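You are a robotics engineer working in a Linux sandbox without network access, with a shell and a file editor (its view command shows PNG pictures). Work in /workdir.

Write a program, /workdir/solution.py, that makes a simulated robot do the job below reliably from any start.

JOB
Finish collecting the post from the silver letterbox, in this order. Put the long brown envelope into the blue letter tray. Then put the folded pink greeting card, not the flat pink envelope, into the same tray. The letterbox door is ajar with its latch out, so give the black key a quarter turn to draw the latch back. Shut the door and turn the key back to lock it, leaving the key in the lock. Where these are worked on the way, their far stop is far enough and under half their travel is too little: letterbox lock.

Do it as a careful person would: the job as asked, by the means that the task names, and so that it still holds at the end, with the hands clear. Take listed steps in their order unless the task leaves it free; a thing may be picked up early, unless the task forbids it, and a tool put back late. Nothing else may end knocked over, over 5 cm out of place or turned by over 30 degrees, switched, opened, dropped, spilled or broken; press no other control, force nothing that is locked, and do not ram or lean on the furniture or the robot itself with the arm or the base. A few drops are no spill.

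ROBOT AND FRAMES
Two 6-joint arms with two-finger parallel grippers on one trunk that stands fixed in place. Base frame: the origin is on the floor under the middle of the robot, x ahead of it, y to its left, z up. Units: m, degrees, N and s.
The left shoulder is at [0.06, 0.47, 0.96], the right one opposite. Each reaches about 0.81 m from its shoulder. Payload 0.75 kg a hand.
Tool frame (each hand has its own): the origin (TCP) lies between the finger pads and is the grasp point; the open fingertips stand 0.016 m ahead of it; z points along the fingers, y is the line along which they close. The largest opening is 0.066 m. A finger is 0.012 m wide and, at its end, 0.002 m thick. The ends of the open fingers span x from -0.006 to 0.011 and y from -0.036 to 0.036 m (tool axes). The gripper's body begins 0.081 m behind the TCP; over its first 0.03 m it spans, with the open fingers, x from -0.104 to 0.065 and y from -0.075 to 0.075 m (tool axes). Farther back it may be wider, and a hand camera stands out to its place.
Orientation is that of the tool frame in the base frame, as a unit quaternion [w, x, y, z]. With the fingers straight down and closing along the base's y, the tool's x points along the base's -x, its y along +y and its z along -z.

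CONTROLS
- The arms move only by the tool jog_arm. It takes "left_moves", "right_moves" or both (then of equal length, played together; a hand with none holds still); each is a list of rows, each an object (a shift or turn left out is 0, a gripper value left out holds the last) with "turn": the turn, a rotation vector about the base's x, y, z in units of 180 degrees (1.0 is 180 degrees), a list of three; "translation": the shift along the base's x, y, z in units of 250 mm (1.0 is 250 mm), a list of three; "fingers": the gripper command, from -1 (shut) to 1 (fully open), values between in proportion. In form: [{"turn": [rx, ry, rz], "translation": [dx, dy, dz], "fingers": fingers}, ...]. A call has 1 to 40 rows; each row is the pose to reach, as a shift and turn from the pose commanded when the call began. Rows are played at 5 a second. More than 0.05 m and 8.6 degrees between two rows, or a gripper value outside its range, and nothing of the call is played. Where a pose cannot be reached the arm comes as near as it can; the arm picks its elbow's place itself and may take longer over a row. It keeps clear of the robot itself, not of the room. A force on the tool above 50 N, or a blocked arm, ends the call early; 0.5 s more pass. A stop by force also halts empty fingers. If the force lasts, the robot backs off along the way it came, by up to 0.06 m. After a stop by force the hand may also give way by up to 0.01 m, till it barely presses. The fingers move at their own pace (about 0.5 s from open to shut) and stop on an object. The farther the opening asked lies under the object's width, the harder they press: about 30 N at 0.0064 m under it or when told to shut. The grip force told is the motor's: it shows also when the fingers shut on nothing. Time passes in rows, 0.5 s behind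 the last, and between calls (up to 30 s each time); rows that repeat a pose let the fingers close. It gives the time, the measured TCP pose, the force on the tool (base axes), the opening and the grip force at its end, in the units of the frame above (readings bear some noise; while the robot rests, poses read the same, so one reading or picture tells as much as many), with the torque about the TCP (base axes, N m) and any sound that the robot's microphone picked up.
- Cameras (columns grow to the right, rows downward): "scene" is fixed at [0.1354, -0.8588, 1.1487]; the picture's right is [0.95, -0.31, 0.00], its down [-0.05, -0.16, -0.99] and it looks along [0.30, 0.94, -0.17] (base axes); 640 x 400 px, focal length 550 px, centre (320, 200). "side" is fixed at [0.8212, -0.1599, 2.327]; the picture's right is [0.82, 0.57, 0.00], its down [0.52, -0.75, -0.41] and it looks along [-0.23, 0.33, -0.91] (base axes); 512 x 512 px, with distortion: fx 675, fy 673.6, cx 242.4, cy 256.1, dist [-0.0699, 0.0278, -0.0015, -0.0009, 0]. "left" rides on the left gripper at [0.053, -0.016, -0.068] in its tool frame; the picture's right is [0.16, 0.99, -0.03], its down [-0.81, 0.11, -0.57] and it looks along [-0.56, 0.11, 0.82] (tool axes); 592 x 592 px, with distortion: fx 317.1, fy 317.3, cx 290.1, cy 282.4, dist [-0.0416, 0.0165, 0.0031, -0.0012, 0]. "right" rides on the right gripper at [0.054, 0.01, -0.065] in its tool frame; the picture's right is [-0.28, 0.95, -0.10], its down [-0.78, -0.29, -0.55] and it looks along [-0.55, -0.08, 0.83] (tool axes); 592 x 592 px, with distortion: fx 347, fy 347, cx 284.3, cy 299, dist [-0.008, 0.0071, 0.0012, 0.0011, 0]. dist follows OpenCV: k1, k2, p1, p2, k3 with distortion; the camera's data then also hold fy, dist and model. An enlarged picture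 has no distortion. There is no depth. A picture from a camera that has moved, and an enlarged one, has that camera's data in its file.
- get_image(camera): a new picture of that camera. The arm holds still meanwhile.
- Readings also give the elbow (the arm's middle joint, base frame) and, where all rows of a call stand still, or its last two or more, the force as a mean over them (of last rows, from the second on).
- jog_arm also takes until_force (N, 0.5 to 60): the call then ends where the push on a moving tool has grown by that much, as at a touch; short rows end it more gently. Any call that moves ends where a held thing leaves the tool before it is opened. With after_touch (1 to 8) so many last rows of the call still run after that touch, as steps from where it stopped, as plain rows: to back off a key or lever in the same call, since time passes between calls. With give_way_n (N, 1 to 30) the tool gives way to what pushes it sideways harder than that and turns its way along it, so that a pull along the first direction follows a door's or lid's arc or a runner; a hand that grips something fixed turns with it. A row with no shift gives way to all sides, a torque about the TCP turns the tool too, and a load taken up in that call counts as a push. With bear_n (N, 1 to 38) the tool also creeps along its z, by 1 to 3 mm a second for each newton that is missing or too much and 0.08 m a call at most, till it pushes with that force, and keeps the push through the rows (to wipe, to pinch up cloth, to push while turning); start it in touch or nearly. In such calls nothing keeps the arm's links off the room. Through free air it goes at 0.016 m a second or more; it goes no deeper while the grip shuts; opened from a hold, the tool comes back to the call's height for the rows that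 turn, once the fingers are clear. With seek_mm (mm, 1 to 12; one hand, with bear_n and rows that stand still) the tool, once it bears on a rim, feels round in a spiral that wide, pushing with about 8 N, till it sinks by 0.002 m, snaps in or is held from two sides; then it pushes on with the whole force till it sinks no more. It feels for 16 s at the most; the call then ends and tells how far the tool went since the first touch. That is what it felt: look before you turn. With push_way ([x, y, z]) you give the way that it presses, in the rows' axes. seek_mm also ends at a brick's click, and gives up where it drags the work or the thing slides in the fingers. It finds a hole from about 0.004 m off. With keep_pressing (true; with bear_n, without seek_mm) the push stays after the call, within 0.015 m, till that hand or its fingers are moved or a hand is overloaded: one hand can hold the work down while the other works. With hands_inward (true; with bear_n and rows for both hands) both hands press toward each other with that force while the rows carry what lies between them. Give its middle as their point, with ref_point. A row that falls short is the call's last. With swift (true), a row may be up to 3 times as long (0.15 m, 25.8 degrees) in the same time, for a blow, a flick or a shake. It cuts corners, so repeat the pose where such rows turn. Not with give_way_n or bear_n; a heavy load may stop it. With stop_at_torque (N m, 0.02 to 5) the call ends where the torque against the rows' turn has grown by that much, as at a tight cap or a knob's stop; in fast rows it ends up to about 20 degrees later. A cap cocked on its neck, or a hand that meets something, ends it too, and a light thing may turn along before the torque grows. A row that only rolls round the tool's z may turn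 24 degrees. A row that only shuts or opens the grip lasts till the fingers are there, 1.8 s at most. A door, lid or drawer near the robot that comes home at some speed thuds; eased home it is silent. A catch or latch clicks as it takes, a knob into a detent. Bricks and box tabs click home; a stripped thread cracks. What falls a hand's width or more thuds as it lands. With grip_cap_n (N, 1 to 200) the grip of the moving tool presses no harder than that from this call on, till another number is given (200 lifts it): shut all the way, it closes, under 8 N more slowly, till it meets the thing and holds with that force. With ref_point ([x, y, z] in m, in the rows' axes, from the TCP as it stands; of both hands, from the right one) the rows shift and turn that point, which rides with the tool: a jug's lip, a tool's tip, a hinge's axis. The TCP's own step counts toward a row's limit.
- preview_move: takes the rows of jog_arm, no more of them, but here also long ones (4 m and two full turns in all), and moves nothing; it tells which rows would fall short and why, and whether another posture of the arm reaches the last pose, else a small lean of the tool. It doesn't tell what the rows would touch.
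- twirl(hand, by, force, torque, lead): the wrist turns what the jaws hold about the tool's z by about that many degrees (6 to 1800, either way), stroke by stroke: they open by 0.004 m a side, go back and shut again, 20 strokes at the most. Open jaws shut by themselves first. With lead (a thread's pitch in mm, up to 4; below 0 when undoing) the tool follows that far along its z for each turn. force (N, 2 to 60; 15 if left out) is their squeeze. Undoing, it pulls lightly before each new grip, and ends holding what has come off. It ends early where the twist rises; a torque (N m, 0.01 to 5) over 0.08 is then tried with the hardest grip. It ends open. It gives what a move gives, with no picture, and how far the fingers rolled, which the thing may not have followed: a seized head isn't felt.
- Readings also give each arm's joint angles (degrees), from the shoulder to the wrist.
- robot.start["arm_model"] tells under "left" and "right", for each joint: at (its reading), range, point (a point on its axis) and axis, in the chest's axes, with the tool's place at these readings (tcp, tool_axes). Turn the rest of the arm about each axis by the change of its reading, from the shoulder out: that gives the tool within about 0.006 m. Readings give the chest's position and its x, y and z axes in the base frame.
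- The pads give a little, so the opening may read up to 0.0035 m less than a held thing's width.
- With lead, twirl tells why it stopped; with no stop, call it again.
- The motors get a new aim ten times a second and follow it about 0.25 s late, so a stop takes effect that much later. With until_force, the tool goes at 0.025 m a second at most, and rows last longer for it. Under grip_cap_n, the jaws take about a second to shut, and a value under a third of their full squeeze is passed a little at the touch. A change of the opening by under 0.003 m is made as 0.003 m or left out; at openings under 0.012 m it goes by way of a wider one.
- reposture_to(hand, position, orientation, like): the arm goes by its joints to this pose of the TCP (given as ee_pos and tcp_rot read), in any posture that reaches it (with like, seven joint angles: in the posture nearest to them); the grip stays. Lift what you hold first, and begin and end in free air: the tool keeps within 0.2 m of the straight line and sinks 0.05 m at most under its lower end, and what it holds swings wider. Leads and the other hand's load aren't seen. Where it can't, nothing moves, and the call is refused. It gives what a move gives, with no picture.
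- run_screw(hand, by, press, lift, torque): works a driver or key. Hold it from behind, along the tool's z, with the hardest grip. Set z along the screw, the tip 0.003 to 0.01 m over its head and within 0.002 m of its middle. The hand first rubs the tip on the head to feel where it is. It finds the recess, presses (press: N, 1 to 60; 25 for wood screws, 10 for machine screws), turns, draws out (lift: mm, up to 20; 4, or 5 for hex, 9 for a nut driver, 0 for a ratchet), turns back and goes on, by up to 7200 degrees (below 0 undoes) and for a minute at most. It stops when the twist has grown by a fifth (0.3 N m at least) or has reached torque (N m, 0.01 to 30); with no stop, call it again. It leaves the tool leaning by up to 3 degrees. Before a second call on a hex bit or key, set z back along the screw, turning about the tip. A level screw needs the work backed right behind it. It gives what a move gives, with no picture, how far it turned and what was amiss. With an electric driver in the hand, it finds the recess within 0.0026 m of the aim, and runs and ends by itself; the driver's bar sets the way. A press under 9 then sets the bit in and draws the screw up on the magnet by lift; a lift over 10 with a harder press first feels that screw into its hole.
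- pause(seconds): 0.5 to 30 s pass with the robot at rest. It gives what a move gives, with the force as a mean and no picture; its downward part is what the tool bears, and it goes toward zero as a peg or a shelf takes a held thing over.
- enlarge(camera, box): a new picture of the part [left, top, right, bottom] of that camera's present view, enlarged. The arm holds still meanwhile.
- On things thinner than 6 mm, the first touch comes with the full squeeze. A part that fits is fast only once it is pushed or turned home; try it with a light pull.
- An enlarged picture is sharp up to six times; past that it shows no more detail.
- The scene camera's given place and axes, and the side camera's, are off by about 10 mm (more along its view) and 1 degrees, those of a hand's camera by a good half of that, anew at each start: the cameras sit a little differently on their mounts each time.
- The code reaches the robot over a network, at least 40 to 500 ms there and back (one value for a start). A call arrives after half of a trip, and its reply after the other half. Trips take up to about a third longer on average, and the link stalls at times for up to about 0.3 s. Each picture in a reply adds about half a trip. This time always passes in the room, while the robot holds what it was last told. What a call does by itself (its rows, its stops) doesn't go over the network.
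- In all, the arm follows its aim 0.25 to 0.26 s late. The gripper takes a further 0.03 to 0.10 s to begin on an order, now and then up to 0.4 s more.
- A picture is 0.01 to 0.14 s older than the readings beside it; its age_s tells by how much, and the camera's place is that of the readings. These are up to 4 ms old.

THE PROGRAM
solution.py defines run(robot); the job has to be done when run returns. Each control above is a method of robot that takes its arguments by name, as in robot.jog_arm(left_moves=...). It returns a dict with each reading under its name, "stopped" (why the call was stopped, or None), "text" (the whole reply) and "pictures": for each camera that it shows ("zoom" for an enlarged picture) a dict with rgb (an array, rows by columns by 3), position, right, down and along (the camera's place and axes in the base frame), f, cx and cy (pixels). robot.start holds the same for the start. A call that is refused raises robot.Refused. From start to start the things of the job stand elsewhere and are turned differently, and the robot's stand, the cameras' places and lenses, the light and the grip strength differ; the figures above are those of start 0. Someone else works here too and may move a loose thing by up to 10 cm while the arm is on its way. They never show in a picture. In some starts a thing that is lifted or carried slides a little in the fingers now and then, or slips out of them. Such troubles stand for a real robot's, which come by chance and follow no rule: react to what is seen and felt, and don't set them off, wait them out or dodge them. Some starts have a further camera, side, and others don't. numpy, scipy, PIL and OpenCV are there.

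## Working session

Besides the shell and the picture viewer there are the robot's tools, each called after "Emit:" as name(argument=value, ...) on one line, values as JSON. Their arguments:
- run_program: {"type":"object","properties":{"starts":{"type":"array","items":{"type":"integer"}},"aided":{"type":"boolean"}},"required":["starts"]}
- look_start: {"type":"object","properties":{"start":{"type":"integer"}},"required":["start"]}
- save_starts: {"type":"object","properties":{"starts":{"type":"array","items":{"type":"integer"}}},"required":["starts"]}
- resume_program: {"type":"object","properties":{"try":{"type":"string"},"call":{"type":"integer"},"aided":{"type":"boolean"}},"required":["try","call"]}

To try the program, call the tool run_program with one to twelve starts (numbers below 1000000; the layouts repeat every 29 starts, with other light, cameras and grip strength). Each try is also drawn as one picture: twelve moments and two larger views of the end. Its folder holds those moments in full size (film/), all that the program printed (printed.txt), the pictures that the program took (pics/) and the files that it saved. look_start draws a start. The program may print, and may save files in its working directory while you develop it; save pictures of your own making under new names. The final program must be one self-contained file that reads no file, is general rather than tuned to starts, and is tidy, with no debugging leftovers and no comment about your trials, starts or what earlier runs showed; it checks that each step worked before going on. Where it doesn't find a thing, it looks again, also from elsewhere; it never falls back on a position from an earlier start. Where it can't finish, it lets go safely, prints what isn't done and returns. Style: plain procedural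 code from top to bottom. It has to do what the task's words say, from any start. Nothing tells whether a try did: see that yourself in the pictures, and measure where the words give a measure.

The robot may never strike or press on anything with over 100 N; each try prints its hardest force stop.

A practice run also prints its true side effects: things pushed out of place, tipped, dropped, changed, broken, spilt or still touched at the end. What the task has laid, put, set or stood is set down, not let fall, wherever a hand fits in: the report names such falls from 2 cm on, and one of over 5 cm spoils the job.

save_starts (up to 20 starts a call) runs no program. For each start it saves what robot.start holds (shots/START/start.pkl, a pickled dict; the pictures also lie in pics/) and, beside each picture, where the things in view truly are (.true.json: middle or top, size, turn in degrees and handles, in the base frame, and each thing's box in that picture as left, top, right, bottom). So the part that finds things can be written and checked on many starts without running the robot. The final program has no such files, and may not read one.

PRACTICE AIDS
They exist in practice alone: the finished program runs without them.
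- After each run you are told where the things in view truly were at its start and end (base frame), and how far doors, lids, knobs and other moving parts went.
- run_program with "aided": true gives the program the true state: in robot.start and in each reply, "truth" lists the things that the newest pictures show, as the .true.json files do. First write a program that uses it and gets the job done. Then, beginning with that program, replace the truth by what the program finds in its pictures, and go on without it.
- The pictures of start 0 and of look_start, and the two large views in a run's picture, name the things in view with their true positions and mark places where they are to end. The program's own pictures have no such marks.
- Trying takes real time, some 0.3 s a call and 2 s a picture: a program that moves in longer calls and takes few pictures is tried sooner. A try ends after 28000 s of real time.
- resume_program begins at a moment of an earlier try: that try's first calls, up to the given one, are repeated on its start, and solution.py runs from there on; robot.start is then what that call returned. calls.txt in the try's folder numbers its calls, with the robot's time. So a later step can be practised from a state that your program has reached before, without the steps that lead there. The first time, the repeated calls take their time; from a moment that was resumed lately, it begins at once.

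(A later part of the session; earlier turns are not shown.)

```bash
cd /workdir && wc -l src/*.py && cat dev/b.sh dev/f.sh dev/e22.py
```

```text
  296 src/p1_arm.py
  128 src/p2_shapes.py
  310 src/p3_see.py
  132 src/p4_things.py
  337 src/p5_plan.py
  264 src/p6_post.py
  240 src/p7_lock.py
   30 src/p9_run.py
 1737 total
cd /workdir; cat src/p*.py "$@" dev/x.py > solution.py; python3 -c "import solution"
# final build: no notes, no wrapper
cd /workdir; cat src/p*.py | grep -v '^ *note(' > solution.py; python3 -c "import solution"; grep -n 'note(\|six(\|state(\|ks(' solution.py | grep -v 'landmarks(\|def nudge'; awk 'length>120{print FILENAME": "FNR": "length}' solution.py; wc -l solution.py
# pretend that things were moved after the survey: shift the beliefs
_put=put_in_tray; _lock=lock_letterbox
def _shove(robot,name,d):
    r=np.random.default_rng(int(abs(robot.start['left_ee_pos'][0])*1e5)+len(name)+int(belief['mean'][0]*1e6)); a=r.uniform(0,6.28)
    v=belief['mean'].copy(); v[SLOT[name]]+=[d*np.cos(a),d*np.sin(a),0,r.uniform(-20,20)]; believe(v); note('SHOVE',name,round(np.degrees(a)))
def put_in_tray(robot,names):
    _shove(robot,names[0],0.04 if names[0]=='envelope' else 0.1); _shove(robot,'tray',0.1)
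    return _put(robot,names)
def lock_letterbox(robot):
    _shove(robot,'door',0.08); scene['box']=box_behind(scene['door'],25)
    return _lock(robot)
```

```bash
cd /workdir && cat src/p1_arm.py src/p2_shapes.py
```

```text
"""Put the brown envelope and the pink card into the blue tray, then shut and lock the letterbox.

Poses are 4 x 4 matrices, lengths are metres and angles degrees.
"""
import itertools

import cv2
import numpy as np
from scipy.optimize import least_squares
from scipy.spatial.distance import cdist
from scipy.spatial.transform import Rotation

# ---------------------------------------------------------------- frames

X, Y, Z = 0, 1, 2


def turn(axis, degrees):
    """Rotation about a coordinate axis; an array of angles gives an array of poses."""
    angle = np.radians(degrees)
    pose = np.tile(np.eye(4), np.shape(angle) + (1, 1))
    i, j = (axis + 1) % 3, (axis + 2) % 3
    pose[..., i, i] = pose[..., j, j] = np.cos(angle)
    pose[..., j, i] = np.sin(angle)
    pose[..., i, j] = -pose[..., j, i]
    return pose


def shift(x=0.0, y=0.0, z=0.0):
    offset = np.stack(np.broadcast_arrays(x, y, z), axis=-1)
    pose = np.tile(np.eye(4), offset.shape[:-1] + (1, 1))
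    pose[..., :3, 3] = offset
    return pose


def nudge(six):
    """Pose from a shift and a rotation vector in radians."""
    pose = np.eye(4)
    pose[:3, :3] = cv2.Rodrigues(np.array(six[3:], float))[0]
    pose[:3, 3] = six[:3]
    return pose


def inverse(pose):
    return np.linalg.inv(pose)


def apply(pose, points):
    return np.asarray(points, float) @ pose[:3, :3].T + pose[:3, 3]


def ring(radius, step=30):
    return radius * turn(Z, range(0, 360, step))[:, :3, 0]


def heading(vector):
    return np.degrees(np.arctan2(vector[1], vector[0]))


def wrap(degrees, period=360):
    return (degrees + period / 2) % period - period / 2


def difference(start, end):
    """Shift and rotation vector, in base axes, that lead from one pose to another."""
    rotation = Rotation.from_matrix(end[:3, :3] @ start[:3, :3].T)
    return end[:3, 3] - start[:3, 3], rotation.as_rotvec(degrees=True)


def between(start, end, step=0.015):
    """Poses along the straight way from start (left out) to end."""
    move, spin = difference(start, end)
    count = int(max(np.linalg.norm(move) / step, np.linalg.norm(spin) / 6)) + 1
    poses = np.tile(start, (count, 1, 1))
    part = np.arange(1, count + 1)[:, None] / count
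    poses[:, :3, :3] = Rotation.from_rotvec(part * spin, degrees=True).as_matrix() @ start[:3, :3]
    poses[:, :3, 3] += part * move
    return poses


def pointing(yaw, pitch, roll):
    """Tool orientation: fingers heading yaw, dipped by pitch; at roll 0 the camera hangs below."""
    return turn(Z, yaw) @ turn(Y, 90 + np.asarray(pitch)) @ turn(Z, roll)


# ---------------------------------------------------------------- kinematics

HANDS = ("left", "right")
OTHER = {"left": "right", "right": "left"}
SHOULDER = {"left": np.array([0.06, 0.47, 0.96]), "right": np.array([0.06, -0.47, 0.96])}
JOINT_SIGN = {"left": np.array([-1, 1, 1, -1, 1, -1]), "right": np.ones(6)}
UPPER_ARM, FOREARM, WRIST_TO_TCP, ELBOW_OFFSET = 0.3059, 0.3, 0.1997, 11.23
JOINT_LOW = np.array([-170, -75, 22, -171, -102, -171])
JOINT_HIGH = np.array([170, 69, 165, 171, 123, 171])
FULL_OPENING, FULL_SQUEEZE, GENTLE_SQUEEZE = 0.066, 200, 11
PADS = np.array([0.0025, 0, 0.013])  # where the fingers pinch, in the tool frame


def link_poses(hand, joints):
    """Frames of upper arm (at the shoulder), forearm (at the elbow) and tool; z runs along each."""
    q = np.moveaxis(np.asarray(joints, float), -1, 0)
    upper = shift(*SHOULDER[hand]) @ turn(Z, q[0]) @ turn(Y, q[1] + ELBOW_OFFSET)
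    fore = upper @ shift(z=UPPER_ARM) @ turn(Y, q[2] - ELBOW_OFFSET)
    wrist = fore @ shift(z=FOREARM) @ turn(Z, q[3]) @ turn(Y, q[4]) @ turn(Z, q[5])
    return upper, fore, wrist @ shift(z=WRIST_TO_TCP)


def tool_pose(hand, joints):
    return link_poses(hand, joints)[2]


def joints_for(hand, poses, bend):
    """Joint angles for tool poses, with the wrist bent the way of bend (+1 or -1)."""
    wrist = poses[..., :3, 3] - WRIST_TO_TCP * poses[..., :3, 2] - SHOULDER[hand]
    x, y, z = np.moveaxis(wrist, -1, 0)
    cosine = (x * x + y * y + z * z - UPPER_ARM**2 - FOREARM**2) / (2 * UPPER_ARM * FOREARM)
    elbow = np.arccos(np.clip(cosine, -1, 0.985))
    lean = np.arctan2(np.hypot(x, y), z)
    lean = lean - np.arctan2(FOREARM * np.sin(elbow), UPPER_ARM + FOREARM * np.cos(elbow))
    waist, lean, elbow = np.degrees([np.arctan2(y, x), lean, elbow])
    m = turn(Y, -lean - elbow) @ turn(Z, -waist) @ poses
    angles = np.degrees([np.arctan2(bend * m[..., 1, 2], bend * m[..., 0, 2]),
                         bend * np.arccos(np.clip(m[..., 2, 2], -1, 1)),
                         np.arctan2(bend * m[..., 2, 1], -bend * m[..., 2, 0])])
    return np.stack([waist, lean - ELBOW_OFFSET, elbow + ELBOW_OFFSET, *angles], axis=-1)


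# ---------------------------------------------------------------- moving

# Each arm's true joint angles are those that it reads plus an offset, which the cameras measure.
arms = {hand: {"offset": np.zeros(6), "trim": np.zeros(6), "slipped": False} for hand in HANDS}


def set_offset(hand, offset):
    joints = arms[hand]["read"] + offset
    arms[hand].update(offset=offset, joints=joints, pose=tool_pose(hand, joints))


def take_readings(reply):
    for hand in HANDS:
        w, x, y, z = reply[hand + "_tcp_rot"]
        pose = shift(*reply[hand + "_ee_pos"])
        pose[:3, :3] = Rotation.from_quat([x, y, z, w]).as_matrix()
        joints = np.delete(reply[hand + "_joint angles"], 2) * JOINT_SIGN[hand]
        finer = joints_for(hand, pose, 1 if joints[4] > 0 else -1)
        arms[hand].update(opening=reply[hand + "_grip_width"],
                          read=finer if np.abs(finer - joints).max() < 0.7 else joints)
        set_offset(hand, arms[hand]["offset"])


def command_for(hand, joints, way):
    """The command that brings the soft joints to these angles, moving each the given way."""
    load = 0.4 + 4.0 * np.sin(np.radians(joints[1] + joints[2]))
    load += 6.6 * np.sin(np.radians(joints[1] + ELBOW_OFFSET))
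    sag = np.array([0, 0.17 + 0.159 * load, 0.3, 0, 0.17, 0])
    friction = np.array([0.14, 0.44 + 0.089 * abs(load), 0.42, 0.15, 0.27, 0.1])
    return joints - arms[hand]["offset"] - arms[hand]["trim"] - sag + way * friction


def reposture(robot, hand, command):
    """Go to a command by the joints. Returns whether the arm did."""
    pose = tool_pose(hand, command)
    x, y, z, w = Rotation.from_matrix(pose[:3, :3]).as_quat()
    try:
        reply = robot.reposture_to(hand=hand, position=pose[:3, 3].tolist(), orientation=[w, x, y, z],
                                   like=np.insert(command * JOINT_SIGN[hand], 2, 0).tolist())
    except robot.Refused:
        return False
    take_readings(reply)
    arms[hand]["aim"] = arms[hand]["read"] if reply["stopped"] else command
    return not reply["stopped"]


def reset_aim(robot, hand):
    """Command the pose that the arm rests in, so that later rows count from a known pose."""
    arms[hand]["aim"] = arms[hand]["read"]
    reposture(robot, hand, command_for(hand, arms[hand]["joints"], 0))


def subdivide(hand, start, end, step, angle):
    """Joint angles from start (left out) to end, so close that the tool moves by step and angle."""
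    probe = tool_pose(hand, np.linspace(start, end, 9))
    moves = np.linalg.norm(np.diff(probe[:, :3, 3], axis=0), axis=1)
    traces = np.einsum("nij,nij->n", probe[1:, :3, :3], probe[:-1, :3, :3])
    spins = np.degrees(np.arccos(np.clip((traces - 1) / 2, -1, 1)))
    count = max(8 * moves.max() / step, 8 * spins.max() / angle, np.abs(end - start).max() / angle)
    return list(np.linspace(start, end, int(count) + 2)[1:])


def play(robot, hand, commands, opening, **options):
    """Send joint commands as tool rows. Returns whether all of them were played."""
    arm = arms[hand]
    for first in range(0, len(commands), 40):
        chunk, rows = commands[first:first + 40], []
        for pose in tool_pose(hand, chunk):
            move, spin = difference(tool_pose(hand, arm["aim"]), pose)
            rows.append({"translation": (move / 0.25).tolist(), "turn": (spin / 180).tolist()})
            if opening is not None:
                rows[-1]["fingers"] = float(2 * opening / FULL_OPENING - 1)
        try:
            reply = robot.jog_arm(**{hand + "_moves": rows}, **options)
        except robot.Refused:
            reset_aim(robot, hand)
            return False
        take_readings(reply)
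        arm.update(aim=chunk[-1], slipped="left the tool" in str(reply["stopped"]))
        if reply["stopped"] or "out of reach" in reply["text"] or np.abs(arm["read"] - arm["aim"]).max() > 12:
            note("ASTRAY", arm["joints"], arm["aim"], [l[-75:] for l in reply["text"].split("\n") if "out of reach" in l])
            reset_aim(robot, hand)
            return False
    return True


def aimed_by_wrist(hand, joints, pose):
    """The joint angles with the wrist turned so that the pads come nearest to their place in a pose."""
    wrist = apply(tool_pose(hand, joints), [0, 0, -WRIST_TO_TCP])
    arm = pose[:3, :3] @ (PADS + [0, 0, WRIST_TO_TCP])
    wanted = apply(pose, PADS) - wrist
    aimed = nudge([*wrist, *np.cross(arm, wanted) / (arm @ wanted)])
    aimed[:3, :3] = aimed[:3, :3] @ pose[:3, :3]
    return joints + wrap(joints_for(hand, aimed @ shift(z=WRIST_TO_TCP), np.sign(joints[4])) - joints)


def within_range(hand, joints):
    """The nearest joint angles that the arm has; the wrist makes up for shoulder and elbow."""
    offset = arms[hand]["offset"]
    nearest = np.clip(joints, JOINT_LOW - 2 + offset, JOINT_HIGH + 0.3 + offset)
    return nearest if np.allclose(nearest[:3], joints[:3]) else aimed_by_wrist(hand, nearest, tool_pose(hand, joints))


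def with_wrist_flips(start, path):
    """Add corners so that the other joints rest while the wrist bends through straight."""
    corners = [start]
    for corner in path:
        last = corners[-1]
        if last[4] * corner[4] < 0:
            straight = last + (corner - last) * last[4] / (last[4] - corner[4])
            corners += [straight + [0, 0, 0, 0, np.clip(end[4], -18, 18), 0] for end in (last, corner)]
        corners.append(corner)
    return corners[1:]


def follow(robot, hand, path, step=0.035, opening=None, swift=False):
    """Move through joint angles. Returns whether the move ran to its end."""
    arm = arms[hand]
    previous = resting = arm["joints"]
    commands, way = [arm["aim"]], np.zeros(6)
    for corner in with_wrist_flips(previous, [within_range(hand, joints) for joints in path]):
        for previous in subdivide(hand, previous, corner, step, min(7.5, 3 + 200 * step)):
            moving = np.abs(previous - resting) > 0.1
            way = np.where(moving, np.sign(previous - resting), way)
            resting = np.where(moving, previous, resting)
            commands += subdivide(hand, commands[-1], command_for(hand, previous, way), 0.048, 8.3)
    return play(robot, hand, commands[:0:-3 if swift else -1][::-1], opening, swift=swift)


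def straight_path(hand, joints, poses, step=0.015):
    """Joint angles that lead the tool from a posture straight through the poses."""
    way = [tool_pose(hand, joints)]
    for pose in np.reshape(poses, (-1, 4, 4)):
        way.extend(between(way[-1], pose, step))
    path = joints_for(hand, np.array(way[1:]), np.sign(joints[4]))
    return np.unwrap(np.vstack([joints, path]), period=360, axis=0)[1:]


def glide(robot, hand, poses, step=0.015, opening=None):
    return follow(robot, hand, straight_path(hand, arms[hand]["joints"], poses, step), 1.2 * step, opening)


def pads_miss(hand, pose):
    """How far the pads lie beside and short of their place in the given pose."""
    miss = apply(inverse(arms[hand]["pose"]) @ pose, PADS) - PADS
    return np.hypot(*miss[:2]), miss[2]


def settle(robot, hand, pose, tolerance=0.002):
    """Go to a pose in free air and correct until the readings agree with it."""
    arm = arms[hand]
    for _ in range(8):
        beside, short = pads_miss(hand, pose)
        turned = np.linalg.norm(difference(arm["pose"], pose)[1])
        note("~%.0f/%.0f" % (beside * 1000, short * 1000))
        if beside > 0.008 or abs(short) > 1.5 * tolerance or turned > 5:
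            goal = within_range(hand, straight_path(hand, arm["joints"], pose)[-1])
            if not glide(robot, hand, pose):
                return False
            arm["trim"] = np.clip(arm["trim"] + 0.3 * np.clip(arm["joints"] - goal, -1, 1), -1.5, 1.5)
        elif beside > tolerance:
            follow(robot, hand, [aimed_by_wrist(hand, arm["joints"], pose)])
        else:
            break
    return np.hypot(*pads_miss(hand, pose)) < 0.005


def set_opening(robot, hand, opening, squeeze=FULL_SQUEEZE):
    play(robot, hand, [command_for(hand, arms[hand]["joints"], 0)] * 3, opening, grip_cap_n=squeeze)

# ---------------------------------------------------------------- shapes
# Sizes are nominal; the cameras measure the factor scene["scale"] that they are multiplied by.

STAND_TOP = np.array(list(itertools.product(np.linspace(-0.25, 0.2, 16), np.linspace(-0.62, 0.62, 40), [0.82])))
ARM_FEET = [place + [0, 0, z] + ring(radius)
            for place in SHOULDER.values() for z, radius in ((-0.11, 0.09), (-0.05, 0.075), (0.02, 0.06))]
BOX_HALF = np.array([0.048, 0.103, 0.14])  # x runs into the box, y towards the hinge
BOX_HINGE = np.array([-0.0428, 0.0823, -0.003])  # from the box's middle, level with the lock
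BOX_UNDER_ENVELOPE, AJAR = np.array([-0.0095, -0.028, -0.14]), 25  # first guesses for the search
ENVELOPE_LENGTH, ENVELOPE_WIDTH = 0.22, 0.115
TRAY_LENGTH, TRAY_WIDTH, TRAY_HEIGHT = 0.3255, 0.2395, 0.06
CARD_HEIGHT, CARD_WIDTH, CARD_SPREAD = 0.1415, 0.1015, 15.5

# The door's frame has its origin where the lock's axis meets the panel; x runs into the box.
DOOR_HINGE = np.array([0.002, 0.1388, 0.0])
DOOR_EXTENT = np.array([[-0.006, -0.031, -0.121], [0.008, 0.141, 0.127]])
KEY_BOW, BOW_RADIUS, BOW_THICKNESS = np.array([-0.015, 0.0, 0.0]), 0.0112, 0.005
PUSH_SPOT = np.array([-0.004, 0.0, 0.04])

# The picture on the door, by how much blue light its inks take: leaves, lettering and a bouquet.
PRINT_CELL, PRINT_LEFT, PRINT_TOP, PRINT_SHADES = 0.003, 0.126, 0.0945, " .:-=+*#%@"
DOOR_PRINT = """
|+++*+#+*.                            .:-++==+|
|++++++=*                             :*+=+===|
|=++==+:=.                            ::==*+=+|
|=+=+==:--                            =---=-==|
|-==+-::                                .:.=--|
|:.:=. =                                +  :-=|
|=:-.  .                                :  -: |
|=  -                                      .- |
|   :  .                                   -  |
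|      ....                                   |
|      :..                                    |
|                                             |
|                                             |
|                                             |
|                                             |
|                                             |
|        .     .     -   := .=    .* .=- .    |
|        +.    :*.:#::   =+  %:-  -*+=#+==    |
|      .:=*    .* -%-:   #:::::-. =.#:::#     |
|      :#.-    == -*=*  .@:.::--   ++.-:=:    |
|     --#   +  -*:++=*= :%:.::--  :%*=%:++    |
|     *-#  .=+ -* :..:   #:.:.::  :@#-%-++    |
|    =*:#  +-* -#-#.:%   #:++ =*  =#+%@-*+    |
|    ...%--%:  -#.%.:%   #:++.=*  .+= #:++    |
|       =**=    . =..:   = :: :.   -: =.-:    |
|                                             |
|                          ::                 |
|                          --.                |
|                     ...::--    .            |
|                   .:--=+-==: ...            |
|                 -=--=+**+++=--:             |
|              .  :===-=*#++*+=-.: :.         |
|              .::-=*+**=**+++*+=:--:         |
|              ::=-++=##+=+++*#*=-=:          |
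|              .:=-=++#**-*#**#*+--           |
|             ::-=*##+**++*+**+++=-           |
|             .--=#%#*=+*+*+**#***:           |
|             .=:*#%*-  +-:=-==+++=.          |
|            ..+=*##=: .-:+-:=++==-           |
|            :-=-++*=:.-. =*+-*=++-.          |
|           :-===++=+=== .-+-=##++-:.         |
|            :.-+*++**#*--*+-=*#+-.:.         |
|             :.:=+===%#*###++**=-            |
|             :   +==+%+=*%##-=-.             |
|                 :.:-#*=+**+-.               |
|                      *%=+-:-.               |
|                      .+    -.               |
|                     ..:   .-.               |
|                       .                     |
|                     .-*:                    |
|                    -=#*++.                  |
|                   .-+**===                  |
|                    -=*+=-=                  |
|                   .-:+=---                  |
|                   ..:=-...                  |
|                      .                      |
"""


def box_corners(low, high):
    return np.array(list(itertools.product(*zip(low, high))))


def wall(start, end, height):
    return np.array([[*start, 0], [*end, 0], [*end, height], [*start, height]])


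def tray_parts():
    """Floor and walls; the side towards +x is low between two corner stubs."""
    x, y = TRAY_LENGTH / 2, TRAY_WIDTH / 2
    rim = [(x, y - 0.025), (x, y), (-x, y), (-x, -y), (x, -y), (x, 0.025 - y)]
    walls = [wall(a, b, TRAY_HEIGHT) for a, b in zip(rim, rim[1:])]
    return walls + [box_corners((-x, -y, 0), (x, y, 0.007))]


def card_parts():
    """Two leaves standing on their lower edges; they open towards +x."""
    x, y = CARD_WIDTH * turn(Z, CARD_SPREAD)[:2, 0]
    return [wall((-x / 2, 0), (x / 2, side * y), CARD_HEIGHT) for side in (-1, 1)]


def rectangle(x, y):
    return np.array([(-1, -1, 0), (1, -1, 0), (1, 1, 0), (-1, 1, 0)]) * [x, y, 0] / 2


def fallen_card_parts():
    """One leaf lying flat and the other rising over it; they open towards +x."""
    leaf = rectangle(CARD_WIDTH, CARD_HEIGHT)
    return [leaf, apply(shift(-CARD_WIDTH / 2) @ turn(Y, -2 * CARD_SPREAD) @ shift(CARD_WIDTH / 2), leaf)]


def finger_parts(opening, whole=False):
    """The fingers' tips, or the whole fingers, in the tool frame."""
    points = [(-2.6, 0, 16), (7.3, 0, 16), (-2.6, 1.5, 16), (7.3, 1.5, 16),
              (-14.7, 3.2, -20), (12, 3.2, -20), (-12, 16.6, -20), (14.8, 16.6, -20)]
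    if whole:
        points += [(-32, 4, -70), (-32, 36, -70), (22, 4, -55), (22, 34, -50)]
    points = np.array(points) / 1000 + [0, opening / 2, 0]
    return [points, points * [1, -1, 1]]


# Each shape is a list of convex parts, given by their corners.
SHAPES = {"envelope": [rectangle(ENVELOPE_WIDTH, ENVELOPE_LENGTH)], "tray": tray_parts(),
          "card": card_parts(), "fallen card": fallen_card_parts()}
LEVELS = {"envelope": 2 * BOX_HALF[2], "door": BOX_HALF[2] + BOX_HINGE[2]}  # the others stand on the desk
```

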